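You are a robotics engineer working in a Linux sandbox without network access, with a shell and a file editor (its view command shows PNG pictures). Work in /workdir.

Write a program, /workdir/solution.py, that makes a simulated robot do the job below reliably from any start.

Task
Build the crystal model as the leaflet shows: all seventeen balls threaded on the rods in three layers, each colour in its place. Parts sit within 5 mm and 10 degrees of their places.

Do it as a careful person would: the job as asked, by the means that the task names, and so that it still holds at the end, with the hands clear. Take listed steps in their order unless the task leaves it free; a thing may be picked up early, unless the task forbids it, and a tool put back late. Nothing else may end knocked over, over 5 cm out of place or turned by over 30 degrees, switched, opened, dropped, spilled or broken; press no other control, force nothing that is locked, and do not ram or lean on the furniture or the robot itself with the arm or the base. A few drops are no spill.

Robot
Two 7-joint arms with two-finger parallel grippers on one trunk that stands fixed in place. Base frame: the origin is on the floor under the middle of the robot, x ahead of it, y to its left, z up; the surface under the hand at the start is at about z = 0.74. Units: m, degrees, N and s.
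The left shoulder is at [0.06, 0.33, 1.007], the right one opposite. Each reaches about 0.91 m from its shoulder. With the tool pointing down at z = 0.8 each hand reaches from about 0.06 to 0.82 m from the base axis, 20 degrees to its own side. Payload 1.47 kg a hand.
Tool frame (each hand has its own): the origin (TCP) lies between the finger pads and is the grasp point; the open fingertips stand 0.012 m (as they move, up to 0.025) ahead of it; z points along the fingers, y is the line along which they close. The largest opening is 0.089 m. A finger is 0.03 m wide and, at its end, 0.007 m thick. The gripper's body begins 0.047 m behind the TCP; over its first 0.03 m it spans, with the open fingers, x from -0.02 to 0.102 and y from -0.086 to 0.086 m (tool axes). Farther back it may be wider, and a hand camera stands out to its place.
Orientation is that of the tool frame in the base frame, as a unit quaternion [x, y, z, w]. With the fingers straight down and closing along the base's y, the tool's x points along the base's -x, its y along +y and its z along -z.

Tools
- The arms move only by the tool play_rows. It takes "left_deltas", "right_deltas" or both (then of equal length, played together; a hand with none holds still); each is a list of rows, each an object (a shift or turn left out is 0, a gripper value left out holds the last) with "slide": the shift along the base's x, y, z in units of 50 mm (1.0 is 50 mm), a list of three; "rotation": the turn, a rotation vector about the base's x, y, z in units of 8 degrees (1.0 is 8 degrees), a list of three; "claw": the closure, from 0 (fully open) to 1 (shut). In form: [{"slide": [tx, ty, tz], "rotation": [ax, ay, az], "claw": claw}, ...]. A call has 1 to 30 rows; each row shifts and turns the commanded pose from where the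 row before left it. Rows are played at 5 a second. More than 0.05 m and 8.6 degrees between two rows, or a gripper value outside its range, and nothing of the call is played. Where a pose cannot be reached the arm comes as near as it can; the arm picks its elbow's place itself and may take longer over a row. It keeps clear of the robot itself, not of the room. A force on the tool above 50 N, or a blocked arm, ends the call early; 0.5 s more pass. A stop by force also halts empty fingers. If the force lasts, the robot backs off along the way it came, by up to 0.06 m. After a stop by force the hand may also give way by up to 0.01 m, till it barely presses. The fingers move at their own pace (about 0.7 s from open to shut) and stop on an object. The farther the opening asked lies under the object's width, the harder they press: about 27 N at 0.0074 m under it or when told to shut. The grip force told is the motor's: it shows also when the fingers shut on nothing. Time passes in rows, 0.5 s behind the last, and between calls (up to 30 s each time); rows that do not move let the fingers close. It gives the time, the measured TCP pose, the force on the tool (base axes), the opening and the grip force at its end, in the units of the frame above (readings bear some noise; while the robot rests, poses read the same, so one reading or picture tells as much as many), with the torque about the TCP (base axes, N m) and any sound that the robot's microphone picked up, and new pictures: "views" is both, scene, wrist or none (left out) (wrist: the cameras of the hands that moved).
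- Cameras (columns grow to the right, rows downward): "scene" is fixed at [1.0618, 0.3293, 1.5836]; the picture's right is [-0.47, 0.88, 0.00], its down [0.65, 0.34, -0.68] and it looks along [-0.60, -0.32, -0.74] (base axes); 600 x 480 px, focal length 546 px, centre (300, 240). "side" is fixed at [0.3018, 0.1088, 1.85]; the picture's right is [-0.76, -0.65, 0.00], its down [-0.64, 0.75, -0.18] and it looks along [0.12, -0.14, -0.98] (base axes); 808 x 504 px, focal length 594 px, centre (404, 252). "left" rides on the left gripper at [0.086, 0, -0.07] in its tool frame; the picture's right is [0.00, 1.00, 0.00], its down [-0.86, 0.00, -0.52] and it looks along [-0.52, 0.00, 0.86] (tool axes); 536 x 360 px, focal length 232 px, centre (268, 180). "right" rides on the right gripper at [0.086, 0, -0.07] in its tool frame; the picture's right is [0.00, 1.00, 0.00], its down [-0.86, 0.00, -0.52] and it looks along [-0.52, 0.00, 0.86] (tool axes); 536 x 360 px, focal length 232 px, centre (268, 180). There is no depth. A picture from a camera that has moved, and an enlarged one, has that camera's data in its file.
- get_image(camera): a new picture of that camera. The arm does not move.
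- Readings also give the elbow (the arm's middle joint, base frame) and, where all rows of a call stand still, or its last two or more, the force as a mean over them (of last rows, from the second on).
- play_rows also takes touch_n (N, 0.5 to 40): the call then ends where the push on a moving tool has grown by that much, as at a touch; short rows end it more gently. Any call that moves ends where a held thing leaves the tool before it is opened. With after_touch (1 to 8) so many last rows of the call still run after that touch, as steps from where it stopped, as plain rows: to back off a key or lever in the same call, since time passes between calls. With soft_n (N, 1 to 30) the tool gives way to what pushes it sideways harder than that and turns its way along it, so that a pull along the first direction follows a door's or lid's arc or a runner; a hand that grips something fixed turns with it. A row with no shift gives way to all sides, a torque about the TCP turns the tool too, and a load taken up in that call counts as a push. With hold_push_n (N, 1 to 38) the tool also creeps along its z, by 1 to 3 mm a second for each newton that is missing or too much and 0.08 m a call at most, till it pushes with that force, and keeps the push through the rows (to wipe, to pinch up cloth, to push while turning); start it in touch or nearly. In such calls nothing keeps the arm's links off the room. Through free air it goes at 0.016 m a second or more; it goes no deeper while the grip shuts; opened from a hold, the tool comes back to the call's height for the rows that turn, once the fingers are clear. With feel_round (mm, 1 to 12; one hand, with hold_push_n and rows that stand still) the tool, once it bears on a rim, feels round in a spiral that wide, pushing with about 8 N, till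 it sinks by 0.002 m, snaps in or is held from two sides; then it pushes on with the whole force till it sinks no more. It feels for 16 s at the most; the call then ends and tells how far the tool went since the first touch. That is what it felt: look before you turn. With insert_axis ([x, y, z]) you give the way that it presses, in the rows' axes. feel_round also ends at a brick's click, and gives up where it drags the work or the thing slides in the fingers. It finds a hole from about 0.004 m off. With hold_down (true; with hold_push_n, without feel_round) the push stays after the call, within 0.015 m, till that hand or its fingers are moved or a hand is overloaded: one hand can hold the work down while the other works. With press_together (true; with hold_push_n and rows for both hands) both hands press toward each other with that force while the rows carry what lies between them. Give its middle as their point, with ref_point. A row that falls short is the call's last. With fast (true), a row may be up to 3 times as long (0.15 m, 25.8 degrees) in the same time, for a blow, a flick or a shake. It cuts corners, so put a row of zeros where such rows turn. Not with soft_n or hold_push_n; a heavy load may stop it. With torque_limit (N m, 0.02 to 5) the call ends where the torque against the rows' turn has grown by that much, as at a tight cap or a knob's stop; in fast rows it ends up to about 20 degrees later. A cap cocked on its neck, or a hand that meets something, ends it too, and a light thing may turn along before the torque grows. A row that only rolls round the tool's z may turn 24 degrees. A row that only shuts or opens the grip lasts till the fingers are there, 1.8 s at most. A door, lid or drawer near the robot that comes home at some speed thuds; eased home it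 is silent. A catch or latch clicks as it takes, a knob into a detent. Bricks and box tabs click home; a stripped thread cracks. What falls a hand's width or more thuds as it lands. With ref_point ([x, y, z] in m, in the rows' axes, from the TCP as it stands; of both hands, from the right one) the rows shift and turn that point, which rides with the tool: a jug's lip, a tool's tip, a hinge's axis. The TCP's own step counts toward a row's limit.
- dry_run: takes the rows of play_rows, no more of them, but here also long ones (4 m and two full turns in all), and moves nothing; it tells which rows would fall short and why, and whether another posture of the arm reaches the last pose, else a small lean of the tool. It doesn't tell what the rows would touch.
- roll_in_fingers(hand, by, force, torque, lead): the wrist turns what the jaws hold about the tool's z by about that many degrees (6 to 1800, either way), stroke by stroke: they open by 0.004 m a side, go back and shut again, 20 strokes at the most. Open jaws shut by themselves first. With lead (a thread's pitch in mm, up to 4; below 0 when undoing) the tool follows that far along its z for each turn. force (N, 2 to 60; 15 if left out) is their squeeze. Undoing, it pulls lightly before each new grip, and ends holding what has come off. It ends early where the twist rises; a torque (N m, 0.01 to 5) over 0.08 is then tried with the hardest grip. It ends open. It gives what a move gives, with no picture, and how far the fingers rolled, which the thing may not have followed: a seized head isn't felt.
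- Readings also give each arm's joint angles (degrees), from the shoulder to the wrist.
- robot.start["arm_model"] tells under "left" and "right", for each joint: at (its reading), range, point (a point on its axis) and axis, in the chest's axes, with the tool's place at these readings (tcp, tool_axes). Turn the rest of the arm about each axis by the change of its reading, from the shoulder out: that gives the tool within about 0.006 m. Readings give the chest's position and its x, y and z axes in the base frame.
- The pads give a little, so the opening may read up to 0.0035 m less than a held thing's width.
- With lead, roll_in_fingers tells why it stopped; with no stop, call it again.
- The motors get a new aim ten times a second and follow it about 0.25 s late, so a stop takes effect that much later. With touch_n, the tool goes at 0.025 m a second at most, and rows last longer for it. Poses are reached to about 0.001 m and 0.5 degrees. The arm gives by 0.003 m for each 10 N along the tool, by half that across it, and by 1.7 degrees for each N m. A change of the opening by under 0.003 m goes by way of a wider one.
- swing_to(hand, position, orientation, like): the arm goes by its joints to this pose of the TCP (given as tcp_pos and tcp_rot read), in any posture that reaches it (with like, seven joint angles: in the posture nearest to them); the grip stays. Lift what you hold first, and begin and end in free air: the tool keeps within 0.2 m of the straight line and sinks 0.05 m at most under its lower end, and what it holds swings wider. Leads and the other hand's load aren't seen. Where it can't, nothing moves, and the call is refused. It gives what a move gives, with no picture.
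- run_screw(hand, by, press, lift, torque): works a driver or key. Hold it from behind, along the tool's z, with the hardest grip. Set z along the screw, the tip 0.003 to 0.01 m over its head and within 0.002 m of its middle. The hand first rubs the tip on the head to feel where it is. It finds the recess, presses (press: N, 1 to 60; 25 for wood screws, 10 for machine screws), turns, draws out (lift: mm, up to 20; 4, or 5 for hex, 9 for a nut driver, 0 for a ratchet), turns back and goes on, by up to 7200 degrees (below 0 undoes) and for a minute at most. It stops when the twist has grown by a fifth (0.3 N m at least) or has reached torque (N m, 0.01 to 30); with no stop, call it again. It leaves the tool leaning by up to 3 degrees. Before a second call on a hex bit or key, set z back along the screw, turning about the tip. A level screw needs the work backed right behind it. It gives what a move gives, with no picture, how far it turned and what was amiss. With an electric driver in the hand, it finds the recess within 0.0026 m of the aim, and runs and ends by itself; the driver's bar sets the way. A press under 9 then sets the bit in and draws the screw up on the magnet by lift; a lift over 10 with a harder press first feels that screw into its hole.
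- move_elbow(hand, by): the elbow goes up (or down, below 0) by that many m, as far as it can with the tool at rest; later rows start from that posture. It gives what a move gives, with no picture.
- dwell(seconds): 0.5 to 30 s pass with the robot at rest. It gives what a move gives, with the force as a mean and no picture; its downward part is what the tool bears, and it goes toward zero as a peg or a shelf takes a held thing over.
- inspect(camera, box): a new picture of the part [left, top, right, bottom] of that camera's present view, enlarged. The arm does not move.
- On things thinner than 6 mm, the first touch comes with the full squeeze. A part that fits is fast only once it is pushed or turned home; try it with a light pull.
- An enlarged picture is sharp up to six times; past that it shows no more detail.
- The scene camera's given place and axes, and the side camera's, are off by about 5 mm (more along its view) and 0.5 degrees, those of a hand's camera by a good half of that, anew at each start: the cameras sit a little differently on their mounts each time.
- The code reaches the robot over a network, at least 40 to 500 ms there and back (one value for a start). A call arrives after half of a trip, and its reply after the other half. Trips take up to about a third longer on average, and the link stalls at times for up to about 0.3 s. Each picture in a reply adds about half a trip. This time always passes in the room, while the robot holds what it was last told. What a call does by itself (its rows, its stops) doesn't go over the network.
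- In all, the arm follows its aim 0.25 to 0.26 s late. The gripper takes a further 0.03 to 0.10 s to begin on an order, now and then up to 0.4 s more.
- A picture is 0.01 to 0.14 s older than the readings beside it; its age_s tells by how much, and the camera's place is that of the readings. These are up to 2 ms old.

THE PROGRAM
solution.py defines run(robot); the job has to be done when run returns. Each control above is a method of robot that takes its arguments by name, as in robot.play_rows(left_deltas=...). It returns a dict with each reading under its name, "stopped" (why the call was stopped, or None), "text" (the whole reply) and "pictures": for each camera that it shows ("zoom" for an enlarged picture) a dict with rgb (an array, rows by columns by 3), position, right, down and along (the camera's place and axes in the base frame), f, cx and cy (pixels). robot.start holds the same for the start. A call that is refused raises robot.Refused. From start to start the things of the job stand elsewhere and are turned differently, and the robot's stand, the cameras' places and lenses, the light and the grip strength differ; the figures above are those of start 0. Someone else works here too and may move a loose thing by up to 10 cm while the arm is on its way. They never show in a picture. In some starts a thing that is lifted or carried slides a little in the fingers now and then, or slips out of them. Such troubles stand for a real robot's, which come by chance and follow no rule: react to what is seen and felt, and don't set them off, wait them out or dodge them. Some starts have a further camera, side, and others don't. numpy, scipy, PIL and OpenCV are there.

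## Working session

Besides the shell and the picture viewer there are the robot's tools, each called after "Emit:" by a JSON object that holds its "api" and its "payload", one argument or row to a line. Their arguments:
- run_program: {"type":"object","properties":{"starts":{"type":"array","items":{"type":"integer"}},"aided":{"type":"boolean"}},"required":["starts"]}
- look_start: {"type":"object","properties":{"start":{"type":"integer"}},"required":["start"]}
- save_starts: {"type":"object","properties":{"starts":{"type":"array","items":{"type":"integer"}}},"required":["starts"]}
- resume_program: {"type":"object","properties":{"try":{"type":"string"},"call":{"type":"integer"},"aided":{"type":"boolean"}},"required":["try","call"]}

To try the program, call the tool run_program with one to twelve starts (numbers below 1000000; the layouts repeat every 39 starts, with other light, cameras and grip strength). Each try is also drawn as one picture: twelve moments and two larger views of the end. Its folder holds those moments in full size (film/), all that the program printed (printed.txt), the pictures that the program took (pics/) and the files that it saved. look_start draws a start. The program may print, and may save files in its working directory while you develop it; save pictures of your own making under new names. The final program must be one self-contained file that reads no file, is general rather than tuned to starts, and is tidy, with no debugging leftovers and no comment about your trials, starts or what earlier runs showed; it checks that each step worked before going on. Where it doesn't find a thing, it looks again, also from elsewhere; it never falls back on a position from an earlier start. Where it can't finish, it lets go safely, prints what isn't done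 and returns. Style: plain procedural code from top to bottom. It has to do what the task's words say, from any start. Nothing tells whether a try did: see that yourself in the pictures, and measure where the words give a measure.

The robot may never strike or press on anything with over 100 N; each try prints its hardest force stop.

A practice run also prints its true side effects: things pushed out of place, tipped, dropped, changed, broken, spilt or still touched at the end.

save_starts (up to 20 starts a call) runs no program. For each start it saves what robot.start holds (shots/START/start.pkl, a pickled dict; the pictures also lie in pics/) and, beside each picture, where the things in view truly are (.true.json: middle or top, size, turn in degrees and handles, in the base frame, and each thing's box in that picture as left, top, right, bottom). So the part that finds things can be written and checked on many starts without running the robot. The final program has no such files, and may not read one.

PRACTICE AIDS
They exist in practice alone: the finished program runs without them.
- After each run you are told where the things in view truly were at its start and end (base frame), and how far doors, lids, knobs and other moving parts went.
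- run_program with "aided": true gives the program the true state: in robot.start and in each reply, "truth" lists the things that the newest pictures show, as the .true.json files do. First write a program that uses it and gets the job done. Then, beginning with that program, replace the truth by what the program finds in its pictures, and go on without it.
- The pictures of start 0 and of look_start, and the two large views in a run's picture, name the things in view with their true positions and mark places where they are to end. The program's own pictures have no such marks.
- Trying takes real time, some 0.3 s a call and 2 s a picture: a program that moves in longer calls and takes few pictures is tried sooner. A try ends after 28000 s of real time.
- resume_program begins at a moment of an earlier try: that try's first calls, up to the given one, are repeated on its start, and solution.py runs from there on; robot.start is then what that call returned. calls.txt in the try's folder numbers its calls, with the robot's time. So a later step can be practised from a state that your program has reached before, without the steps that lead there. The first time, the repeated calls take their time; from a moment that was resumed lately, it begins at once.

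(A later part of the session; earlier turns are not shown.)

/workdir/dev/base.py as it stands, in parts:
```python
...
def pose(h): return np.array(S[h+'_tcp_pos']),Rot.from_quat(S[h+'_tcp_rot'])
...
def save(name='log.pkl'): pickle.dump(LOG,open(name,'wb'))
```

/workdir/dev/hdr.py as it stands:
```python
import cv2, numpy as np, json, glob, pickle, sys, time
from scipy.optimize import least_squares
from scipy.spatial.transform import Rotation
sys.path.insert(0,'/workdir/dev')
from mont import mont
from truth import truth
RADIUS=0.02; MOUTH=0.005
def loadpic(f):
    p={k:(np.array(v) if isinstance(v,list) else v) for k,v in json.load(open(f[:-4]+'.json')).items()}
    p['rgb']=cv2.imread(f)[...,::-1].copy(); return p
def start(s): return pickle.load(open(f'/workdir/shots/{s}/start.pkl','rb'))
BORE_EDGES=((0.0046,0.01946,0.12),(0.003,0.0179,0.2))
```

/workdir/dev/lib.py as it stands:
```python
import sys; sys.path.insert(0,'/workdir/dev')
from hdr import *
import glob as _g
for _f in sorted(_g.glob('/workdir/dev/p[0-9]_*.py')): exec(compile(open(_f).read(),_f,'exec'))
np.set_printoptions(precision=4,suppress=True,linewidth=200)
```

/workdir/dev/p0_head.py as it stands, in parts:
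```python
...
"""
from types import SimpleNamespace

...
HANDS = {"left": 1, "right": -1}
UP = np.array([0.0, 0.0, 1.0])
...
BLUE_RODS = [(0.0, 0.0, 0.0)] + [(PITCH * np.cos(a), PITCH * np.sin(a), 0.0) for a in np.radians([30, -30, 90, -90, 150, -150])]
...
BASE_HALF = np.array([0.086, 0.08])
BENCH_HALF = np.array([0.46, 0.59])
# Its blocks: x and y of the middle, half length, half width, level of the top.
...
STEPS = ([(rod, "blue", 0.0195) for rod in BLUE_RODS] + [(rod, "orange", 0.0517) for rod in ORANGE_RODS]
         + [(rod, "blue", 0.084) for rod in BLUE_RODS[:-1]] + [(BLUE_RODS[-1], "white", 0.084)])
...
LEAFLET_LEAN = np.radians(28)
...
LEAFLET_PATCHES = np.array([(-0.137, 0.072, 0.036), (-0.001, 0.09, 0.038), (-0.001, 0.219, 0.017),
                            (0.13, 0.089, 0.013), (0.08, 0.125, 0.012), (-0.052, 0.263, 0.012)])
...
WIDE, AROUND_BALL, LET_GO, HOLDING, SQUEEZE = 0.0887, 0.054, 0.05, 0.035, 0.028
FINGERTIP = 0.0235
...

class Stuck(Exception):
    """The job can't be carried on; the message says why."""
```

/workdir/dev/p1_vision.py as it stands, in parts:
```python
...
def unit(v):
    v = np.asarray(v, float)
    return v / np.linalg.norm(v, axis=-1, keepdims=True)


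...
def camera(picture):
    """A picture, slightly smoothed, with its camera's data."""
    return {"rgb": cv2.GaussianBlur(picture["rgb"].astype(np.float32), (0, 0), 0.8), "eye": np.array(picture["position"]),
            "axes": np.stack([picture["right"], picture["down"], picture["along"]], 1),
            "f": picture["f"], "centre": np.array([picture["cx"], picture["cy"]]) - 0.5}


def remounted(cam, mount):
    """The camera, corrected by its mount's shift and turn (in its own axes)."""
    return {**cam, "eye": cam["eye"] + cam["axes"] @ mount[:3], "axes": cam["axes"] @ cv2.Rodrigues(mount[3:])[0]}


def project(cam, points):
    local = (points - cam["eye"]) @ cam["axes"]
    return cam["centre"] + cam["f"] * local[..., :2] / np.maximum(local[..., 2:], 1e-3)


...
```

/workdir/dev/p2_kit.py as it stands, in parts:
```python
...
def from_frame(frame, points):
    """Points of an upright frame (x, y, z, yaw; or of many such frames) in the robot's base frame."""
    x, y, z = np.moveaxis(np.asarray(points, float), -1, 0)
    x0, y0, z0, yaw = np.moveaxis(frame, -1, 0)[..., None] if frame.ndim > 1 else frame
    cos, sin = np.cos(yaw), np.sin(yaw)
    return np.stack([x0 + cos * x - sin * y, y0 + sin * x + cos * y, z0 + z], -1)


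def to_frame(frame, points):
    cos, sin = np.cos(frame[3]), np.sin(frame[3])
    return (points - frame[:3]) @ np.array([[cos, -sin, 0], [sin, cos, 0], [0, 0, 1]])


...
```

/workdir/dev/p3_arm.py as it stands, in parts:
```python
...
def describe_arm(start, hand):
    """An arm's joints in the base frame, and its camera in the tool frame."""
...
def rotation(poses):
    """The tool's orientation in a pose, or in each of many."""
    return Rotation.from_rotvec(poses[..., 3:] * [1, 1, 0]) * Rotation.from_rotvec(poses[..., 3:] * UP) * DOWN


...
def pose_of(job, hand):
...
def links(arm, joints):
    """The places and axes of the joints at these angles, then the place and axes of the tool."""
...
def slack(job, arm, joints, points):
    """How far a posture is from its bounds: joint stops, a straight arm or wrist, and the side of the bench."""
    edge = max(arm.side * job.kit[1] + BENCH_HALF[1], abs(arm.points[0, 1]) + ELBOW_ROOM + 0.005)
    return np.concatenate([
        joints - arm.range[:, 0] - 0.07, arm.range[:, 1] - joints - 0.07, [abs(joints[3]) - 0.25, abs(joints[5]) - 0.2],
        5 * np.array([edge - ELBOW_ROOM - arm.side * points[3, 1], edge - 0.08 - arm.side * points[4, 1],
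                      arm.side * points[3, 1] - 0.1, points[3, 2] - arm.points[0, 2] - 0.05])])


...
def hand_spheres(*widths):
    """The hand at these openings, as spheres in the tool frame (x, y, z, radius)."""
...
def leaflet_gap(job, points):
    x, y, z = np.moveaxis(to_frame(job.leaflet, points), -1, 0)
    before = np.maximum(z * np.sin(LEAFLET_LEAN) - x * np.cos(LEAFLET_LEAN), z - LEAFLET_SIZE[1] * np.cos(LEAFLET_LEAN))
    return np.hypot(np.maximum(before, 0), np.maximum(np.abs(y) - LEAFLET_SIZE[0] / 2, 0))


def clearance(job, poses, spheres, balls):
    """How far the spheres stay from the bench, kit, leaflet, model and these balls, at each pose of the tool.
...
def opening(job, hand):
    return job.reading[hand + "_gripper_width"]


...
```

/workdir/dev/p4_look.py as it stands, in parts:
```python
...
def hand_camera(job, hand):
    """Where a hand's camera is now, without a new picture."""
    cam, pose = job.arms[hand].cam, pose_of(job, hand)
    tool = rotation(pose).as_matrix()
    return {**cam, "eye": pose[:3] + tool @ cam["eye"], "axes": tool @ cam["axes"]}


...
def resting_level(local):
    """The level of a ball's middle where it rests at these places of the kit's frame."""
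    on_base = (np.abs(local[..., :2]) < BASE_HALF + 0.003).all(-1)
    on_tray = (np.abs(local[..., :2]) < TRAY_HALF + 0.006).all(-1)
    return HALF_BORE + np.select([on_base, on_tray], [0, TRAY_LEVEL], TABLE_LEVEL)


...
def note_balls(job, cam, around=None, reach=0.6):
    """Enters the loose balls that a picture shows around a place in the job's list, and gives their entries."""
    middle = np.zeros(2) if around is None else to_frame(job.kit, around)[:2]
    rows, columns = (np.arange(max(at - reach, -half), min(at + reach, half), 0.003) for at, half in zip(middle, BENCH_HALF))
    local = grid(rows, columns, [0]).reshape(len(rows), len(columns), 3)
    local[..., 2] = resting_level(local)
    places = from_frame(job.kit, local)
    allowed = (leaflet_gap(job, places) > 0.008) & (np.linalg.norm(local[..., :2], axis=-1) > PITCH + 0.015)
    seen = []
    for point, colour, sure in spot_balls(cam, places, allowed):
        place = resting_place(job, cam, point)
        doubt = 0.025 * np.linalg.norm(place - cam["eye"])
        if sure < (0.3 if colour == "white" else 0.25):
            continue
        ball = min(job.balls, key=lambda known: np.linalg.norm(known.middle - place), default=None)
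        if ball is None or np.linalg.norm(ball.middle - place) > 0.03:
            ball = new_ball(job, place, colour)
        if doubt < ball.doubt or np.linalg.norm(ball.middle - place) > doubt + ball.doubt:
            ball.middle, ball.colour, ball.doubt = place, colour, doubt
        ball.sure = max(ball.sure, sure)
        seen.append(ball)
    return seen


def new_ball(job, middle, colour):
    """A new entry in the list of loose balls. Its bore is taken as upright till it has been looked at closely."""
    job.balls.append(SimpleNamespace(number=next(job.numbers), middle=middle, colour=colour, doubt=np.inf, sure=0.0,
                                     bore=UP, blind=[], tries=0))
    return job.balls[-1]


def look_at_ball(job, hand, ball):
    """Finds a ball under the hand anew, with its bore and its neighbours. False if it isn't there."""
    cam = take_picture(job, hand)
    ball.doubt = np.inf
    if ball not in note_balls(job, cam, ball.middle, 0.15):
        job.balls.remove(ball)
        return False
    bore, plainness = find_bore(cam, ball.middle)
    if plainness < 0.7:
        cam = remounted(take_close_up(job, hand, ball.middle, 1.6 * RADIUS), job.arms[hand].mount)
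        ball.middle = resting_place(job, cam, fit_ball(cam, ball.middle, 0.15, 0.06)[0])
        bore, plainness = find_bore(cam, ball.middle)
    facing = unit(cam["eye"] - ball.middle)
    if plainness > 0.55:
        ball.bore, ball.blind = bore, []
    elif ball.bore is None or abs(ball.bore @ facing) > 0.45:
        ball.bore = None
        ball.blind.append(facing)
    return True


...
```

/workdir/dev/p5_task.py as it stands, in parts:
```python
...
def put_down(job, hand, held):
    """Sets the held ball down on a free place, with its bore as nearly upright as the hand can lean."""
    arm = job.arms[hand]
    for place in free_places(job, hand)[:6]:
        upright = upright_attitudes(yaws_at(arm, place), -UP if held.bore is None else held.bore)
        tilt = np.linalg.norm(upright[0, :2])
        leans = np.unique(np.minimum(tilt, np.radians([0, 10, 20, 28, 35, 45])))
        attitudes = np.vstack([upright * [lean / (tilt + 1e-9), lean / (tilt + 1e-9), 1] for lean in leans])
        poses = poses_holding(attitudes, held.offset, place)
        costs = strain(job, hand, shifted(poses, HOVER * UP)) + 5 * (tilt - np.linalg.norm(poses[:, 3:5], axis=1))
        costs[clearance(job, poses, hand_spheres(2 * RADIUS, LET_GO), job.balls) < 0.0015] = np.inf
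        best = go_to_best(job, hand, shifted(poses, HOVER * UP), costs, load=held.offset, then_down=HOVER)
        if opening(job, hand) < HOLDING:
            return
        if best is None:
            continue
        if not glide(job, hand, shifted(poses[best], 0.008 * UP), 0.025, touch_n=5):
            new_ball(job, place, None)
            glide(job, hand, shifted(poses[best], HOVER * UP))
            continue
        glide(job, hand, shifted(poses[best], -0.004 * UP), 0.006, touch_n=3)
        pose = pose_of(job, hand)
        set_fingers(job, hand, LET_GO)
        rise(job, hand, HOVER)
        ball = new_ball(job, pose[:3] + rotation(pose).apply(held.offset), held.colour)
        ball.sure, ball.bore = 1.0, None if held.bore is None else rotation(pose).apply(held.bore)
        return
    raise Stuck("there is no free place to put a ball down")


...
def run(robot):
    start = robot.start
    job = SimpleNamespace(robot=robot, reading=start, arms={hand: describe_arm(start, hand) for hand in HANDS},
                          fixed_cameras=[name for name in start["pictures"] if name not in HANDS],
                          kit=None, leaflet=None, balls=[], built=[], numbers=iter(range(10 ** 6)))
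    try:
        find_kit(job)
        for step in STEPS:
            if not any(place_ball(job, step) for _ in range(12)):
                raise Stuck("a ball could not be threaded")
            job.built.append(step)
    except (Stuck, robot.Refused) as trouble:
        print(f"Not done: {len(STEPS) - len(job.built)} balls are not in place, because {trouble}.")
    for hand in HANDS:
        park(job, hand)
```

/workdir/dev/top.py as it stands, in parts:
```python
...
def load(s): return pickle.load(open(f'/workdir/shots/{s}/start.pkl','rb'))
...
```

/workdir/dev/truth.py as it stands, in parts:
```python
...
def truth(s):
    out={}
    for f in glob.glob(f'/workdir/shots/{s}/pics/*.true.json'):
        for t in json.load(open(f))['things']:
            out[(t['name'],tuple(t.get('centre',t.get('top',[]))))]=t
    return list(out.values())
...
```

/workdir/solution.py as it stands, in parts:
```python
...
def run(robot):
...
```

```bash
cd /workdir; python3 - <<'E'
import re
def sub(f,a,b):
    s=open(f).read(); assert a in s,(f,a); open(f,'w').write(s.replace(a,b))
sub('dev/p0_head.py','from types import SimpleNamespace','from dataclasses import dataclass\nfrom types import SimpleNamespace')
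sub('dev/p0_head.py','class Stuck(','''@dataclass(eq=False)
class Ball:
    """A loose ball as far as it is known. Its bore is taken as upright till it has been looked at closely."""
    middle: np.ndarray
    colour: str
    doubt: float = np.inf
    sure: float = 0.0
    bore: tuple = (0, 0, 1)
    blind: tuple = ()
    tries: int = 0


class Stuck(''')
s=open('dev/p4_look.py').read()
a=s.index('def new_ball');b=s.index('def look_at_ball'); s=s[:a]+s[b:]
s=s.replace("            ball = new_ball(job, place, colour)\n","            ball = Ball(place, colour)\n            job.balls.append(ball)\n")
s=s.replace("bore, []\n","bore, ()\n").replace("        ball.bore = None\n        ball.blind.append(facing)","        ball.bore, ball.blind = None, (*ball.blind, facing)")
s=s.replace("abs(ball.bore @ facing)","abs(facing @ ball.bore)")
open('dev/p4_look.py','w').write(s)
sub('dev/p5_task.py','new_ball(job, place, None)','job.balls.append(Ball(place, None))')
sub('dev/p5_task.py','''        ball = new_ball(job, pose[:3] + rotation(pose).apply(held.offset), held.colour)
        ball.sure, ball.bore = 1.0, None if held.bore is None else rotation(pose).apply(held.bore)
''','''        job.balls.append(Ball(pose[:3] + rotation(pose).apply(held.offset), held.colour, sure=1.0,
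                              bore=None if held.bore is None else rotation(pose).apply(held.bore)))
''')
sub('dev/p5_task.py',', numbers=iter(range(10 ** 6))','')
E
cat > tmp/t10.py <<'E'
exec(open('/workdir/dev/lib.py').read())
K=np.load('tmp/rough.npy'); W=[]
for i in range(39):
    s=start(i); T=truth(i)
    kit=K[i,:4].copy(); kit[0]=[0.58,0.63,0.68][int(np.argmin(abs(np.array([.575,.625,.675])-kit[0])))]; kit[1]=round((kit[1]-0.02)/0.05)*0.05+0.02
    job=SimpleNamespace(kit=kit,leaflet=K[i,4:],balls=[])
    t=time.time(); per={}
    for n,p in s['pictures'].items():
        b0=job.balls; job.balls=[]; per[n]=note_balls(job,camera(p)); job.balls=b0
        note_balls(job,camera(p))
    P=np.array([t['centre'] for t in T])
    col=[b for b in job.balls if b.colour!='white']
    d=np.linalg.norm(P[:,None]-np.array([b.middle for b in col]),axis=2)
    wh=sorted([(round(b.sure,2),n[:2],b.middle[:2].round(2).tolist()) for n in per for b in per[n] if b.colour=='white'],reverse=True)
    print(i,len(T),'missed',(d.min(1)>0.03).sum(),'false',[(col[k].colour,col[k].middle[:2].round(2).tolist(),round(col[k].sure,2)) for k in np.where(d.min(0)>0.03)[0]],'maxerr',d.min(1)[d.min(1)<0.03].max().round(3),'W',wh[:6],round((time.time()-t)/8,2))
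    w=max([b for b in job.balls if b.colour=='white'],key=lambda b:b.sure,default=None)
    W.append(np.r_[kit,K[i,4:],w.middle if w else [0,0,0]])
np.save('tmp/world.npy',W)
E
python3 tmp/t10.py 2>&1 | sed 's/np.float64//g'
```

```text
0 16 missed 0 false [] maxerr 0.018 W [((0.53), 'ri', [0.53, -0.34]), ((0.36), 'ri', [0.7, 0.09]), ((0.33), 'si', [0.53, -0.34])] 0.23
1 16 missed 0 false [] maxerr 0.005 W [((0.62), 'si', [0.41, -0.3]), ((0.41), 'sc', [0.4, -0.29]), ((0.33), 'ri', [1.02, 0.24]), ((0.31), 'si', [0.52, 0.22]), ((0.3), 'ri', [1.02, 0.18])] 0.31
2 16 missed 0 false [] maxerr 0.008 W [((0.43), 'si', [0.33, -0.04]), ((0.37), 'ri', [0.33, -0.03])] 0.31
3 16 missed 0 false [] maxerr 0.009 W [((0.52), 'si', [0.4, -0.21]), ((0.38), 'ri', [0.95, 0.21]), ((0.36), 'sc', [0.4, -0.21])] 0.56
4 16 missed 0 false [] maxerr 0.014 W [((0.6), 'si', [0.46, -0.19]), ((0.55), 'ri', [0.46, -0.19]), ((0.54), 'sc', [0.45, -0.2])] 1.02
5 16 missed 0 false [] maxerr 0.013 W [((0.93), 'ri', [0.52, -0.19]), ((0.55), 'sc', [0.54, -0.19]), ((0.4), 'le', [0.75, -0.08])] 0.61
6 16 missed 0 false [('blue', [0.42, 0.12], (0.8)), ('blue', [0.46, -0.0], (0.75))] maxerr 0.018 W [((0.62), 'ri', [0.4, -0.15]), ((0.57), 'si', [0.4, -0.15]), ((0.55), 'le', [0.4, -0.15]), ((0.34), 'sc', [0.44, -0.17])] 0.89
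7 16 missed 0 false [] maxerr 0.016 W [((0.72), 'si', [0.51, -0.47]), ((0.72), 'ri', [0.51, -0.47]), ((0.45), 'sc', [0.52, -0.46])] 0.26
8 16 missed 0 false [] maxerr 0.008 W [((0.44), 'si', [0.72, -0.26]), ((0.41), 'sc', [0.71, -0.27])] 0.25
9 16 missed 0 false [] maxerr 0.005 W [((0.71), 'si', [0.64, -0.44]), ((0.65), 'sc', [0.64, -0.43])] 0.23
10 16 missed 0 false [] maxerr 0.008 W [((0.88), 'sc', [0.63, -0.13]), ((0.58), 'ri', [0.64, -0.13])] 0.23
11 16 missed 0 false [] maxerr 0.01 W [((0.93), 'le', [0.42, 0.06]), ((0.54), 'si', [0.42, 0.06]), ((0.31), 'ri', [0.7, 0.07]), ((0.31), 'ri', [0.7, -0.02])] 0.24
12 16 missed 1 false [] maxerr 0.007 W [((0.57), 'ri', [0.69, -0.01]), ((0.53), 'si', [0.42, -0.4]), ((0.53), 'ri', [0.42, -0.41])] 0.23
13 16 missed 0 false [] maxerr 0.009 W [((0.97), 'si', [0.59, -0.37]), ((0.93), 'sc', [0.6, -0.37]), ((0.45), 'ri', [0.59, -0.38])] 0.24
14 16 missed 0 false [] maxerr 0.005 W [((0.62), 'si', [0.38, -0.02]), ((0.62), 'ri', [0.38, -0.01]), ((0.56), 'sc', [0.39, -0.02])] 0.22
15 16 missed 0 false [('blue', [0.91, -0.26], (0.25))] maxerr 0.009 W [((0.87), 'sc', [0.69, -0.13]), ((0.41), 'ri', [0.69, -0.13])] 0.25
16 16 missed 0 false [('blue', [0.51, -0.31], (0.66)), ('blue', [0.58, -0.3], (0.32)), ('blue', [0.73, -0.04], (0.72)), ('blue', [0.75, -0.18], (0.59)), ('blue', [0.75, 0.3], (0.89)), ('blue', [0.75, -0.25], (0.74))] maxerr 0.003 W [((0.84), 'ri', [0.52, -0.25]), ((0.67), 'si', [0.52, -0.25]), ((0.53), 'sc', [0.51, -0.23]), ((0.33), 'sc', [0.74, -0.1])] 0.29
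17 16 missed 0 false [('blue', [0.71, 0.02], (0.82)), ('blue', [0.72, -0.05], (0.84)), ('blue', [1.1, -0.31], (0.28))] maxerr 0.009 W [((0.8), 'si', [0.64, -0.41]), ((0.33), 'sc', [1.02, -0.4])] 0.27
18 16 missed 0 false [('blue', [1.04, -0.24], (0.29))] maxerr 0.006 W [((0.6), 'si', [0.72, -0.05]), ((0.54), 'sc', [0.72, -0.05]), ((0.33), 'sc', [0.97, -0.35]), ((0.31), 'ri', [0.69, 0.04])] 0.25
19 16 missed 0 false [('blue', [0.71, 0.05], (0.39)), ('orange', [0.72, 0.14], (0.73))] maxerr 0.007 W [((0.66), 'si', [0.74, -0.24]), ((0.4), 'si', [0.46, 0.42]), ((0.33), 'ri', [0.77, 0.08])] 0.24
20 16 missed 0 false [] maxerr 0.006 W [((0.93), 'sc', [0.73, -0.12]), ((0.57), 'ri', [0.73, -0.13]), ((0.54), 'si', [0.74, -0.13])] 0.27
21 16 missed 0 false [('blue', [0.84, -0.25], (0.25))] maxerr 0.011 W [((0.52), 'sc', [1.04, -0.31]), ((0.43), 'ri', [0.96, 0.27]), ((0.42), 'ri', [0.68, -0.31]), ((0.39), 'sc', [0.98, -0.39]), ((0.34), 'sc', [0.97, -0.25]), ((0.32), 'ri', [0.96, 0.22])] 0.27
22 16 missed 0 false [] maxerr 0.017 W [((0.96), 'si', [0.67, -0.43]), ((0.84), 'sc', [0.67, -0.44])] 0.24
23 16 missed 0 false [] maxerr 0.01 W [((0.96), 'si', [0.6, -0.19]), ((0.83), 'sc', [0.6, -0.18]), ((0.78), 'ri', [0.6, -0.19]), ((0.59), 'le', [0.59, -0.17]), ((0.31), 'le', [0.69, -0.13])] 0.23
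24 16 missed 0 false [] maxerr 0.018 W [((0.95), 'si', [0.67, -0.2]), ((0.82), 'sc', [0.68, -0.22]), ((0.36), 'ri', [0.68, -0.21])] 0.22
25 16 missed 0 false [] maxerr 0.006 W [((0.59), 'si', [0.51, -0.32]), ((0.43), 'ri', [0.51, -0.33]), ((0.42), 'sc', [0.49, -0.34])] 0.25
26 16 missed 0 false [] maxerr 0.011 W [((0.84), 'si', [0.64, -0.22]), ((0.79), 'le', [0.64, -0.21]), ((0.73), 'ri', [0.63, -0.21]), ((0.72), 'sc', [0.64, -0.21])] 0.24
27 16 missed 0 false [] maxerr 0.007 W [((0.96), 'le', [0.48, -0.12]), ((0.94), 'si', [0.48, -0.11]), ((0.91), 'ri', [0.48, -0.12]), ((0.62), 'sc', [0.48, -0.12])] 0.27
28 16 missed 0 false [] maxerr 0.016 W [((0.92), 'si', [0.58, -0.15]), ((0.73), 'ri', [0.58, -0.16]), ((0.68), 'sc', [0.59, -0.17])] 0.24
29 16 missed 0 false [('blue', [0.9, -0.25], (0.31))] maxerr 0.017 W [((0.73), 'si', [0.53, -0.36]), ((0.66), 'ri', [0.53, -0.36])] 0.3
30 16 missed 0 false [] maxerr 0.01 W [((0.96), 'ri', [0.54, -0.21]), ((0.58), 'sc', [0.55, -0.2]), ((0.32), 'sc', [0.78, 0.34])] 0.22
31 16 missed 0 false [('blue', [0.43, -0.27], (0.92)), ('blue', [0.7, -0.21], (0.9))] maxerr 0.008 W [((0.43), 'si', [0.73, -0.09]), ((0.4), 'sc', [1.02, -0.26])] 0.25
32 16 missed 0 false [] maxerr 0.007 W [((0.69), 'si', [0.44, -0.25]), ((0.54), 'ri', [0.43, -0.25]), ((0.32), 'sc', [0.44, -0.25]), ((0.31), 'le', [0.44, -0.25])] 0.26
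33 16 missed 0 false [] maxerr 0.006 W [((0.89), 'ri', [0.36, -0.02]), ((0.76), 'si', [0.36, -0.02]), ((0.42), 'sc', [0.36, -0.01])] 0.21
34 16 missed 0 false [] maxerr 0.007 W [((0.9), 'ri', [0.47, -0.17]), ((0.82), 'si', [0.47, -0.16]), ((0.75), 'sc', [0.47, -0.16])] 0.26
35 16 missed 0 false [] maxerr 0.011 W [((0.54), 'si', [0.72, -0.23]), ((0.46), 'sc', [0.71, -0.24])] 0.29
36 16 missed 0 false [] maxerr 0.007 W [((0.64), 'ri', [0.43, -0.1]), ((0.49), 'si', [0.43, -0.1]), ((0.33), 'sc', [0.42, -0.1]), ((0.32), 'sc', [0.98, -0.27])] 0.29
37 16 missed 0 false [] maxerr 0.01 W [((0.53), 'ri', [0.41, -0.08]), ((0.46), 'si', [0.42, -0.07]), ((0.31), 'sc', [0.72, 0.17])] 0.25
38 16 missed 0 false [] maxerr 0.017 W [((0.54), 'le', [0.47, 0.07]), ((0.43), 'si', [0.47, 0.08])] 0.26
```

```bash
cd /workdir; python3 - <<'E'
def sub(f,a,b):
    s=open(f).read(); assert a in s,(f,a); open(f,'w').write(s.replace(a,b))
sub('dev/p0_head.py','BENCH_HALF = np.array([0.46, 0.59])','BENCH_SIDE = 0.59\nBENCH = ((-0.46, 0.35), (-BENCH_SIDE, BENCH_SIDE))')
sub('dev/p3_arm.py','BENCH_HALF[1]','BENCH_SIDE')
sub('dev/p4_look.py','(np.arange(max(at - reach, -half), min(at + reach, half), 0.003) for at, half in zip(middle, BENCH_HALF))','(np.arange(max(at - reach, low), min(at + reach, high), 0.003) for at, (low, high) in zip(middle, BENCH))')
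E
cat > dev/fake.py <<'E'
"""Kinematic stand-in for the robot: tests the planning only."""
exec(open('/workdir/dev/lib.py').read())
import collections
WORLD=np.load('/workdir/tmp/world.npy')
class Fake:
    class Refused(Exception): pass
    def __init__(s,i,seed=0):
        s.start=start(i); s.r={k:v for k,v in s.start.items() if k not in('pictures','arm_model')}
        s.arms={h:describe_arm(s.start,h) for h in HANDS}
        s.q={h:np.radians(s.start[h+'_joint angles']) for h in HANDS}
        s.cmd={h:list(links(s.arms[h],s.q[h])[2:]) for h in HANDS}
        s.w={h:WIDE for h in HANDS}; s.held={h:None for h in HANDS}; s.t=0; s.n=collections.Counter(); s.notes=[]
        w=WORLD[i%39]; rng=np.random.default_rng(seed+i)
        s.world=SimpleNamespace(kit=w[:4].copy(),leaflet=w[4:8].copy(),built=[])
        s.balls=[]
        for t in truth(i):
            a=np.radians(t.get('tilt',0)); z=rng.uniform(0,6.28)
            s.balls.append(Ball(np.array(t['centre'],float),t['name'].split()[0],bore=np.array([np.sin(a)*np.cos(z),np.sin(a)*np.sin(z),np.cos(a)])))
        s.balls.append(Ball(w[8:11].copy(),'white',bore=UP))
        if i%39 in (12,21): s.balls[-1].middle[:2]={12:(0.42,-0.405),21:(0.68,-0.31)}[i%39]
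        for b in s.balls: b.middle[2]=w[2]+resting_level(to_frame(w[:4],b.middle))
        P=np.array([b.middle for b in s.balls])
        for _ in range(40):
            if leaflet_gap(s.world,P).min()<0.0195: s.world.leaflet[0]+=0.001
        s.mingap=1; s.wall=1; s.apart=1
    def read(s,stopped=None):
        for h in HANDS:
            p,a,tcp,tool=links(s.arms[h],s.q[h])
            s.r.update({h+'_tcp_pos':tcp.round(4).tolist(),h+'_tcp_rot':Rotation.from_matrix(tool).as_quat().tolist(),h+'_joint angles':np.degrees(s.q[h]).tolist(),h+'_gripper_width':s.w[h]})
        return {**s.r,'stopped':stopped,'time':s.t}
    def track(s,h):
        arm=s.arms[h]
        for _ in range(6):
            p,a,tcp,tool=links(arm,s.q[h]); e=np.append(s.cmd[h][0]-tcp,cv2.Rodrigues(s.cmd[h][1]@tool.T)[0])
            if np.linalg.norm(e)<1e-4: break
            J=np.vstack([np.cross(a,tcp-p).T,a.T]); s.q[h]=(s.q[h]+J.T@np.linalg.solve(J@J.T+1e-5*np.eye(6),e)).clip(*arm.range.T)
        if np.linalg.norm(e)>0.004: s.notes.append(('short',h,round(np.linalg.norm(e),3)))
        if h=='right' and s.t>4: s.wall=min(s.wall,p[3,1]-0.138-(s.world.kit[1]-0.62))
        o='left' if h=='right' else 'right'; po=links(s.arms[o],s.q[o])
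        d=np.linalg.norm(np.vstack([p[3:],tcp])[:,None]-np.vstack([po[0][3:],po[2]]),axis=2).min(); s.apart=min(s.apart,d)
        s.read(); job=SimpleNamespace(arms=s.arms,reading=s.r); pose=pose_of(job,h)
        g=clearance(s.world,pose[None],hand_spheres(s.w[h]),[b for b in s.balls if np.linalg.norm(b.middle-tcp)>0.06 or s.w[h]>0.051])[0]
        if g<0: s.notes.append(('hit',h,round(g,4),tcp.round(3).tolist()))
        s.mingap=min(s.mingap,g)
    def play_rows(s,left_deltas=None,right_deltas=None,touch_n=None,**k):
        h='left' if left_deltas else 'right'; rows=left_deltas or right_deltas; s.n['calls']+=1; s.t+=0.8
        assert len(rows)<=30
        for r in rows:
            d=np.array(r.get('slide',[0,0,0]))*0.05; w=np.radians(np.array(r.get('rotation',[0,0,0]))*8.)
            assert np.linalg.norm(d)<=0.05 and np.linalg.norm(w)<np.radians(8.6),(d,w)
            s.cmd[h]=[s.cmd[h][0]+d,cv2.Rodrigues(w)[0]@s.cmd[h][1]]; s.t+=0.2
            if 'claw' in r: s.claw(h,(1-r['claw'])*WIDE)
            s.track(h)
        return s.read()
    def claw(s,h,w):
        _,_,tcp,tool=links(s.arms[h],s.q[h])
        if w<0.039 and s.held[h] is None:
            b=min(s.balls,key=lambda b:np.linalg.norm(b.middle-tcp))
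            if np.linalg.norm(b.middle-tcp)<0.022:
                s.balls.remove(b); s.held[h]=(b,(b.middle-tcp)@tool,b.bore@tool); s.n['grips']+=1; s.n['deep%d'%round(1000*(FINGERTIP-s.held[h][1][2]))]+=1
        if w>0.041 and s.held[h]:
            b,o,a=s.held[h]; s.held[h]=None; b.middle=tcp+tool@o; b.bore=tool@a
            if b.middle[2]>0.86:
                step=STEPS[len(s.world.built)]; assert step[1]==b.colour and np.linalg.norm((from_frame(s.world.kit,step[0])-b.middle)[:2])<0.001 and abs(b.bore[2])>0.999
                s.world.built.append(step); s.n[h]+=1
            else:
                if abs(b.bore[2])>0.97: b.bore=UP
                b.middle[2]=s.world.kit[2]+resting_level(to_frame(s.world.kit,b.middle)); s.balls.append(b)
        s.w[h]=0.0395 if s.held[h] else w
    def swing_to(s,hand,position,orientation,like):
        s.n['swings']+=1; s.t+=1.5; s.q[hand]=np.radians(like); s.track(hand); return s.read()
def fake_look(job,hand,ball):
    r=job.robot; r.n['looks']+=1; r.t+=2
    b=min(r.balls,key=lambda b:np.linalg.norm(b.middle-ball.middle)); ball.middle=b.middle.copy(); ball.sure=1
    f=unit(hand_camera(job,hand)['eye']-b.middle)
    if abs(f@b.bore)>0.36: ball.bore,ball.blind=b.bore,()
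    elif ball.bore is None or abs(f@ball.bore)>0.45: ball.bore,ball.blind=None,(*ball.blind,f)
    return True
def fake_hand(job,hand,offset):
    r=job.robot; r.t+=2; b,o,a=r.held[hand]
    return SimpleNamespace(offset=o,colour=b.colour,bore=-np.sign(a[2])*a if abs(unit(job.arms[hand].cam['eye']-o)@a)>0.38 else None)
def fake_close(job,hand,place,reach):
    job.robot.t+=2; c=hand_camera(job,hand); c['f']*=4; return c
def fake_dots(cam,frame): return [(rod,project(cam,from_frame(CUR.world.kit,rod))) for rod in BLUE_RODS]
_fm=fit_mounts
def fake_mounts(sightings,frame):
    CUR.sight=sightings; return CUR.world.kit.copy(),{h:np.zeros(6) for h in HANDS},0
def fake_note(job,cam,*a):
    if not job.balls and not job.built: job.balls=[Ball(b.middle.copy(),b.colour,sure=1) for b in job.robot.balls]
_ml=match_leaflet
look_at_ball=fake_look; look_in_hand=fake_hand; take_close_up=fake_close; fit_dots=fake_dots; fit_mounts=fake_mounts; note_balls=fake_note
match_base=lambda cam,g,*a:(g,1); take_picture=lambda job,n:hand_camera(job,n) if n in HANDS else None
def match_leaflet(cams,kit):
    if len(cams)==1:
        P=from_frame(CUR.world.leaflet,LEAFLET_PATCHES[:,1:2]*[np.sin(LEAFLET_LEAN),0,np.cos(LEAFLET_LEAN)]+LEAFLET_PATCHES[:,:1]*[0,1,0])
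        CUR.leafpix=project(cams[0],P).round().astype(int).tolist()
    return CUR.world.leaflet.copy(),1
is_seated=lambda *a:True
def calib_error(r):
    """spread of the ball-minus-rod error per unit noise"""
    rng=np.random.default_rng(0); out=[]
    for k in range(6):
        S=[(h,c,[(rod,project(c,from_frame(r.world.kit,rod)+sh+rng.normal(0,1e-4,3))) for rod,_ in d]) for h,c,d in r.sight for sh in [rng.normal(0,1.5e-4,3)]]
        kit,m,_=_fm(S,r.world.kit); o=np.array([0,0,0.012])
        out.append(np.r_[kit[:3]-r.world.kit[:3],[np.linalg.norm((lambda c,c0:c['eye']+c['axes']@((o-c0['eye'])@c0['axes'])-o)(remounted(r.arms[h].cam,m[h]),r.arms[h].cam)) for h in HANDS]])
    return (np.sqrt((np.array(out)**2).mean(0))*1000).round(2)
if __name__=='__main__':
    for i in map(int,sys.argv[1:]):
        CUR=r=Fake(i); t=time.time(); run(r)
        print(i,r.world.kit[:2],'built',len(r.world.built),'t',round(r.t),'cpu',round(time.time()-t),dict(r.n),'gap',round(r.mingap,4),'wall',round(r.wall,3),'apart',round(r.apart,2),len(r.notes),r.notes[:3],'cal',len(r.sight),calib_error(r),flush=True)
        if len(sys.argv)<4: print(r.leafpix)
E
timeout 500 python3 dev/fake.py 0 31 2>&1 | sed 's/np.float64//g'
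```

```text
0 [0.58 0.02] built 17 t 594 cpu 12 {'calls': 211, 'swings': 10, 'looks': 21, 'grips': 19, 'deep11': 3, 'left': 8, 'deep14': 11, 'right': 9, 'deep8': 5} gap -0.0019 wall -0.004 apart 0.29 7 [('hit', 'left', (-0.001), [0.652, 0.268, 0.777]), ('hit', 'left', (-0.0002), [0.542, 0.273, 0.776]), ('hit', 'left', (-0.0013), [0.542, 0.273, 0.775])] cal 12 [0.05 0.07 0.33 0.5  0.51]
[[348, 119], [268, 99], [276, 10], [187, 88], [215, 73], [335, -34]]
Not done: 3 balls are not in place, because a ball could not be threaded.
31 [0.58 0.12] built 14 t 797 cpu 21 {'calls': 301, 'swings': 22, 'looks': 30, 'grips': 28, 'deep8': 5, 'left': 11, 'deep14': 20, 'deep11': 3, 'right': 3} gap -0.0025 wall 0.034 apart 0.31 5 [('hit', 'left', (-0.0008), [0.507, 0.302, 0.777]), ('hit', 'left', (-0.0006), [0.409, 0.019, 0.766]), ('hit', 'left', (-0.0017), [0.409, 0.019, 0.765])] cal 12 [0.06 0.07 0.27 0.41 0.44]
[[339, 145], [269, 100], [295, 17], [196, 62], [225, 57], [359, -6]]
```

```bash
cd /workdir; cat > dev/trace.py <<'E'


# ---------------------------------------------------------------- practice only
import time as _time
_J = {}
def _r(v, n=4):
    return None if v is None else np.round(np.asarray(v, float), n).tolist()
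def _p(pose):
    return _r(pose[:3]) + _r(np.degrees(pose[3:]), 0)
def _say(*a):
    print("%6.1f" % _J["job"].reading.get("time", 0), *a)
def _wrap(name, after=None, before=None):
    f = globals()[name]
    def g(*a, **k):
        if a and isinstance(a[0], SimpleNamespace) and hasattr(a[0], "robot"):
            _J["job"] = a[0]
        if before: before(*a, **k)
        out = f(*a, **k)
        if after: after(out, *a, **k)
        return out
    globals()[name] = g
def _ball(b):
    return None if b is None else (b.colour, _r(b.middle), _r(b.bore, 2), round(b.sure, 2), b.tries)
_wrap("place_ball", before=lambda job, step: _say("=== step", len(job.built), step[1], _r(step[0][:2], 3), "known", len(job.balls)))
_wrap("choose_ball", lambda o, job, *a: _say("choose", _ball(o[0]), o[1], round(o[2], 2)))
_wrap("go_to_best", lambda o, job, hand, poses, costs, *a, **k: _say("  go", hand, "FAILED" if o is None else (_p(poses[o]), round(costs[o], 2)), "best", round(np.min(costs), 2), "at", _p(pose_of(job, hand)), "elbow", _r(job.reading.get(hand + "_elbow"), 2), job.reading["stopped"] or ""))
_wrap("elbow_swing", lambda o, job, hand, poses: (o is None or len(o)) and _say("    swing", None if o is None else len(o), _p(poses[-1]), _r(job.reading[hand + "_joint angles"], 0)))
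_wrap("look_at_ball", lambda o, job, hand, ball: _say("  look", o, _ball(ball)))
_wrap("look_in_hand", lambda o, job, hand, offset: _say("  in hand", o and (o.colour, _r(o.offset * 1000, 1), _r(o.bore, 2)), "was", _r(offset * 1000, 1), "w", opening(job, hand)))
_wrap("put_down", before=lambda job, hand, held: _say("put down"))
_wrap("search", before=lambda job, colour: _say("SEARCH", colour))
_wrap("thread", lambda o, job, *a: _say("threaded", o))
E
python3 - <<'E'
s=open('/workdir/dev/fake.py').read()
s=s.replace("if __name__=='__main__':\n","if __name__=='__main__':\n    if sys.argv[1]=='-v': sys.argv.pop(1); exec(open('/workdir/dev/trace.py').read())\n")
open('/workdir/dev/fake.py','w').write(s)
E
timeout 500 python3 dev/fake.py -v 31 2>&1 | sed 's/np.float64//g' > tmp/log.txt; head -40 tmp/log.txt | cut -c1-220; grep -n "step 14" tmp/log.txt | head -1;  awk '/step 14/{c++} c>=1 && c<=3' tmp/log.txt | cut -c1-220
```

```text
   4.4   go left ([0.39, 0.494, 0.94, -0.0, -0.0, 116.0], (0.35)) best 0.35 at [0.3903, 0.4943, 0.9402, 0.0, 0.0, 116.0] elbow [0.07, 0.52, 1.24] 
   6.8   go right ([0.4858, 0.1284, 1.0553, 0.0, 0.0, 351.0], (0.66)) best 0.66 at [0.4857, 0.1284, 1.0554, 0.0, -0.0, 351.0] elbow [0.05, -0.34, 1.3] 
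  11.8   go right ([0.5169, 0.0822, 0.9325, 0.0, 0.0, 291.0], (0.24)) best 0.24 at [0.517, 0.0822, 0.9325, 0.0, 0.0, 291.0] elbow [0.05, -0.34, 1.3] 
  16.6   go right ([0.6647, 0.0355, 1.0433, 26.0, -15.0, 241.0], (0.4)) best 0.4 at [0.6647, 0.0355, 1.0433, 26.0, -15.0, 241.0] elbow [0.05, -0.34, 1.3] 
  21.4   go right ([0.5747, 0.1188, 0.9482, 6.0, -29.0, 191.0], (0.49)) best 0.49 at [0.5747, 0.1188, 0.9482, 6.0, -29.0, 191.0] elbow [0.05, -0.34, 1.3] 
  25.6   go right ([0.3868, 0.1919, 1.0205, 6.0, -29.0, 191.0], (1.05)) best 1.05 at [0.3867, 0.1919, 1.0205, 6.0, -29.0, 191.0] elbow [0.05, -0.34, 1.3] 
  31.4   go right ([0.5045, 0.0718, 0.945, -0.0, -0.0, 101.0], (0.62)) best 0.62 at [0.5046, 0.0719, 0.945, -0.0, 0.0, 101.0] elbow [0.05, -0.34, 1.3] 
  31.4     swing 2 [0.39, -0.3299, 0.94, 0.0, 0.0, 120.0] [77.0, 35.0, -48.0, 85.0, 26.0, 73.0, 106.0]
  39.6   go right ([0.39, -0.3299, 0.94, -0.0, -0.0, 120.0], (0.17)) best 0.17 at [0.39, -0.3299, 0.94, -0.0, 0.0, 120.0] elbow [0.05, -0.34, 1.3] 
  43.0   go left ([0.5134, 0.0673, 1.0554, -0.0, 0.0, 38.0], (1.07)) best 1.07 at [0.5134, 0.0673, 1.0554, -0.0, 0.0, 38.0] elbow [0.07, 0.52, 1.24] 
  47.6   go left ([0.6536, 0.1306, 0.9325, -0.0, 0.0, 88.0], (0.25)) best 0.25 at [0.6536, 0.1306, 0.9325, 0.0, 0.0, 88.0] elbow [0.07, 0.52, 1.24] 
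  52.4   go left ([0.5335, 0.0079, 1.0422, -10.0, -11.0, 138.0], (0.3)) best 0.3 at [0.5336, 0.0078, 1.0421, -10.0, -11.0, 138.0] elbow [0.07, 0.52, 1.24] 
  57.2   go left ([0.6486, 0.1301, 0.9022, 0.0, -0.0, 188.0], (0.18)) best 0.18 at [0.6486, 0.1301, 0.9022, 0.0, -0.0, 188.0] elbow [0.07, 0.52, 1.24] 
  61.8   go left ([0.4835, 0.1742, 1.0741, 0.0, -0.0, 228.0], (0.24)) best 0.24 at [0.4835, 0.1742, 1.0741, -0.0, 0.0, 228.0] elbow [0.07, 0.52, 1.24] 
  66.4   go left ([0.6571, 0.1638, 0.9451, 0.0, 0.0, 278.0], (0.58)) best 0.58 at [0.6571, 0.1638, 0.945, 0.0, 0.0, 278.0] elbow [0.07, 0.52, 1.24] 
  66.4     swing 1 [0.6589, 0.094, 1.0875, 14.0, -27.0, 208.0] [60.0, 62.0, -85.0, 74.0, 62.0, 93.0, 84.0]
  73.3   go left ([0.6589, 0.094, 1.0875, 14.0, -27.0, 208.0], (0.38)) best 0.38 at [0.6589, 0.094, 1.0875, 14.0, -27.0, 208.0] elbow [0.07, 0.52, 1.24] 
  73.3 === step 0 blue [0.0, 0.0] known 17
  73.3 choose ('blue', [0.69, 0.009, 0.7675], [0.0, 0.0, 1.0], 1, 0) left 0.63
  76.1   go left ([0.6891, 0.0088, 0.8331, 3.0, -12.0, 193.0], (1.63)) best 1.63 at [0.689, 0.0088, 0.8332, 3.0, -12.0, 193.0] elbow [0.07, 0.52, 1.24] 
  76.1   look True ('blue', [0.69, 0.009, 0.7675], [0.0, 0.0, 1.0], 1, 1)
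  84.9   in hand ('blue', [-2.3, 0.0, 15.5], [0.21, 0.0, -0.98]) was [-2.3, 0.0, 15.5] w 0.0395
  89.9   go left ([0.579, 0.1199, 0.9189, 2.0, -12.0, 188.0], (0.06)) best 0.06 at [0.579, 0.1198, 0.9188, 2.0, -12.0, 188.0] elbow [0.07, 0.52, 1.24] 
  89.9   in hand ('blue', [-2.3, 0.0, 15.5], [0.21, 0.0, -0.98]) was [-2.3, 0.0, 15.5] w 0.0395
  98.3 threaded True
  98.3 === step 1 blue [0.036, 0.02] known 16
  98.3 choose ('blue', [0.487, 0.236, 0.7675], [0.0, 0.0, 1.0], 1, 0) left 0.24
 101.1   go left ([0.487, 0.236, 0.827, 0.0, 0.0, 238.0], (1.24)) best 1.24 at [0.487, 0.236, 0.827, -0.0, 0.0, 238.0] elbow [0.07, 0.52, 1.24] 
 101.1   look True ('blue', [0.487, 0.236, 0.7675], [0.0, 0.0, 1.0], 1, 1)
 109.9   in hand ('blue', [0.1, 0.0, 9.5], [0.0, 0.0, -1.0]) was [-0.0, 0.0, 9.5] w 0.0395
 115.1   go left ([0.6155, 0.1405, 0.9127, -0.0, -0.0, 181.0], (0.19)) best 0.19 at [0.6154, 0.1405, 0.9128, -0.0, -0.0, 181.0] elbow [0.07, 0.52, 1.24] 
 115.1   in hand ('blue', [0.1, 0.0, 9.5], [0.0, 0.0, -1.0]) was [0.1, 0.0, 9.5] w 0.0395
 123.3 threaded True
 123.3 === step 2 blue [0.036, -0.02] known 15
 123.3 choose ('blue', [0.743, 0.089, 0.7595], [0.0, 0.0, 1.0], 1, 0) left 0.67
 125.5   go left ([0.7409, 0.089, 0.8255, 0.0, -24.0, 181.0], (1.67)) best 1.67 at [0.7409, 0.089, 0.8255, 0.0, -24.0, 181.0] elbow [0.07, 0.52, 1.24] 
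 125.5   look True ('blue', [0.743, 0.089, 0.7595], None, 1, 1)
 134.1   in hand ('blue', [-4.7, -0.0, 15.5], None) was [-4.6, 0.0, 15.5] w 0.0395
 134.1 put down
 139.7   go left ([0.6221, 0.3602, 0.833, 0.0, 0.0, 183.0], (0.09)) best 0.09 at [0.6222, 0.3603, 0.833, -0.0, 0.0, 183.0] elbow [0.07, 0.52, 1.24] 
164: 517.6 === step 14 blue [0.0, -0.041] known 3
 517.6 === step 14 blue [0.0, -0.041] known 3
 517.6 choose ('blue', [0.427, -0.238, 0.7595], [0.0, 0.0, 1.0], 1, 0) right 1.01
 520.6   go left ([0.39, 0.499, 0.94, -0.0, -0.0, 147.0], (0.17)) best 0.17 at [0.39, 0.499, 0.94, 0.0, -0.0, 147.0] elbow [0.07, 0.52, 1.24] 
 520.6     swing 3 [0.427, -0.238, 0.769, 0.0, 0.0, 124.0] [137.0, 33.0, -142.0, 145.0, 22.0, 64.0, 41.0]
 527.1   go right ([0.427, -0.238, 0.819, 0.0, 0.0, 124.0], (2.01)) best 2.01 at [0.4271, -0.238, 0.819, 0.0, -0.0, 124.0] elbow [0.05, -0.34, 1.3] 
 527.1   look True ('blue', [0.427, -0.238, 0.7595], [0.0, -0.0, 1.0], 1, 1)
 535.9   in hand ('blue', [-0.0, 0.0, 9.5], [0.0, 0.0, -1.0]) was [-0.0, 0.0, 9.5] w 0.0395
 535.9     swing None [0.58, 0.079, 0.8887, 0.0, -0.0, 238.0] [163.0, 2.0, -149.0, 147.0, 2.0, 35.0, 68.0]
 535.9     swing None [0.58, 0.079, 0.8887, -0.0, -0.0, 208.0] [163.0, 2.0, -149.0, 147.0, 2.0, 35.0, 68.0]
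 535.9     swing None [0.58, 0.079, 0.8887, 0.0, -0.0, 258.0] [163.0, 2.0, -149.0, 147.0, 2.0, 35.0, 68.0]
 535.9     swing None [0.58, 0.079, 0.8887, -0.0, 0.0, 98.0] [163.0, 2.0, -149.0, 147.0, 2.0, 35.0, 68.0]
 535.9     swing None [0.58, 0.079, 0.8887, 0.0, -0.0, 278.0] [163.0, 2.0, -149.0, 147.0, 2.0, 35.0, 68.0]
 535.9     swing None [0.58, 0.079, 0.8887, -0.0, 0.0, 78.0] [163.0, 2.0, -149.0, 147.0, 2.0, 35.0, 68.0]
 535.9   go right FAILED best 0.4 at [0.4271, -0.238, 0.819, -0.0, -0.0, 124.0] elbow [0.05, -0.34, 1.3] 
 535.9 threaded False
 535.9 put down
 535.9     swing 2 [0.36, -0.03, 0.769, -0.0, -0.0, 145.0] [163.0, 2.0, -149.0, 147.0, 2.0, 35.0, 68.0]
 543.9   go right ([0.36, -0.03, 0.819, -0.0, -0.0, 145.0], (0.14)) best 0.14 at [0.36, -0.03, 0.819, -0.0, 0.0, 145.0] elbow [0.05, -0.34, 1.3] 
 552.3 === step 14 blue [0.0, -0.041] known 3
 552.3 choose ('blue', [0.36, -0.03, 0.7555], [-0.0, -0.0, 1.0], 1.0, 0) right 0.55
 553.7   go right ([0.36, -0.03, 0.821, 0.0, 0.0, 145.0], (1.55)) best 1.55 at [0.36, -0.03, 0.821, 0.0, 0.0, 145.0] elbow [0.05, -0.34, 1.3] 
 553.7   look True ('blue', [0.36, -0.03, 0.7595], [0.0, 0.0, 1.0], 1, 1)
 562.5   in hand ('blue', [-0.0, -0.0, 9.5], [0.0, -0.0, -1.0]) was [-0.0, 0.0, 9.5] w 0.0395
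 562.5     swing None [0.58, 0.079, 0.8887, 0.0, 0.0, 238.0] [157.0, -15.0, -113.0, 137.0, -22.0, 39.0, 96.0]
 562.5     swing None [0.58, 0.079, 0.8887, 0.0, 0.0, 208.0] [157.0, -15.0, -113.0, 137.0, -22.0, 39.0, 96.0]
 562.5     swing None [0.58, 0.079, 0.8887, 0.0, 0.0, 258.0] [157.0, -15.0, -113.0, 137.0, -22.0, 39.0, 96.0]
 562.5     swing None [0.58, 0.079, 0.8887, -0.0, 0.0, 278.0] [157.0, -15.0, -113.0, 137.0, -22.0, 39.0, 96.0]
 562.5     swing None [0.58, 0.079, 0.8887, 0.0, -0.0, 98.0] [157.0, -15.0, -113.0, 137.0, -22.0, 39.0, 96.0]
 562.5     swing None [0.58, 0.079, 0.8887, -0.0, -0.0, 78.0] [157.0, -15.0, -113.0, 137.0, -22.0, 39.0, 96.0]
 562.5   go right FAILED best 0.33 at [0.36, -0.03, 0.819, 0.0, -0.0, 145.0] elbow [0.05, -0.34, 1.3] 
 562.5 threaded False
 562.5 put down
 565.9   go right ([0.36, -0.03, 0.819, 0.0, -0.0, 145.0], (0.04)) best 0.04 at [0.36, -0.03, 0.819, 0.0, -0.0, 145.0] elbow [0.05, -0.34, 1.3] 
 574.1 === step 14 blue [0.0, -0.041] known 3
 574.1 choose ('blue', [0.36, -0.0301, 0.7555], [-0.0, -0.0, 1.0], 1.0, 0) right 0.55
 575.5   go right ([0.36, -0.0301, 0.821, 0.0, 0.0, 145.0], (1.55)) best 1.55 at [0.36, -0.03, 0.821, 0.0, -0.0, 145.0] elbow [0.05, -0.34, 1.3] 
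 575.5   look True ('blue', [0.36, -0.03, 0.7595], [0.0, 0.0, 1.0], 1, 1)
 584.3   in hand ('blue', [-0.0, 0.1, 9.5], [0.0, -0.0, -1.0]) was [-0.0, 0.0, 9.5] w 0.0395
 584.3     swing None [0.5799, 0.079, 0.8887, 0.0, 0.0, 238.0] [157.0, -15.0, -113.0, 137.0, -22.0, 39.0, 96.0]
 584.3     swing None [0.58, 0.0791, 0.8887, 0.0, 0.0, 208.0] [157.0, -15.0, -113.0, 137.0, -22.0, 39.0, 96.0]
 584.3     swing None [0.5799, 0.079, 0.8887, 0.0, 0.0, 258.0] [157.0, -15.0, -113.0, 137.0, -22.0, 39.0, 96.0]
 584.3     swing None [0.5799, 0.079, 0.8887, -0.0, 0.0, 278.0] [157.0, -15.0, -113.0, 137.0, -22.0, 39.0, 96.0]
 584.3     swing None [0.5801, 0.079, 0.8887, 0.0, -0.0, 98.0] [157.0, -15.0, -113.0, 137.0, -22.0, 39.0, 96.0]
 584.3     swing None [0.5801, 0.079, 0.8887, -0.0, -0.0, 78.0] [157.0, -15.0, -113.0, 137.0, -22.0, 39.0, 96.0]
 584.3   go right FAILED best 0.33 at [0.36, -0.03, 0.819, 0.0, -0.0, 145.0] elbow [0.05, -0.34, 1.3] 
 584.3 threaded False
 584.3 put down
 587.7   go right ([0.36, -0.03, 0.819, 0.0, -0.0, 145.0], (0.04)) best 0.04 at [0.36, -0.03, 0.819, 0.0, -0.0, 145.0] elbow [0.05, -0.34, 1.3] 
```

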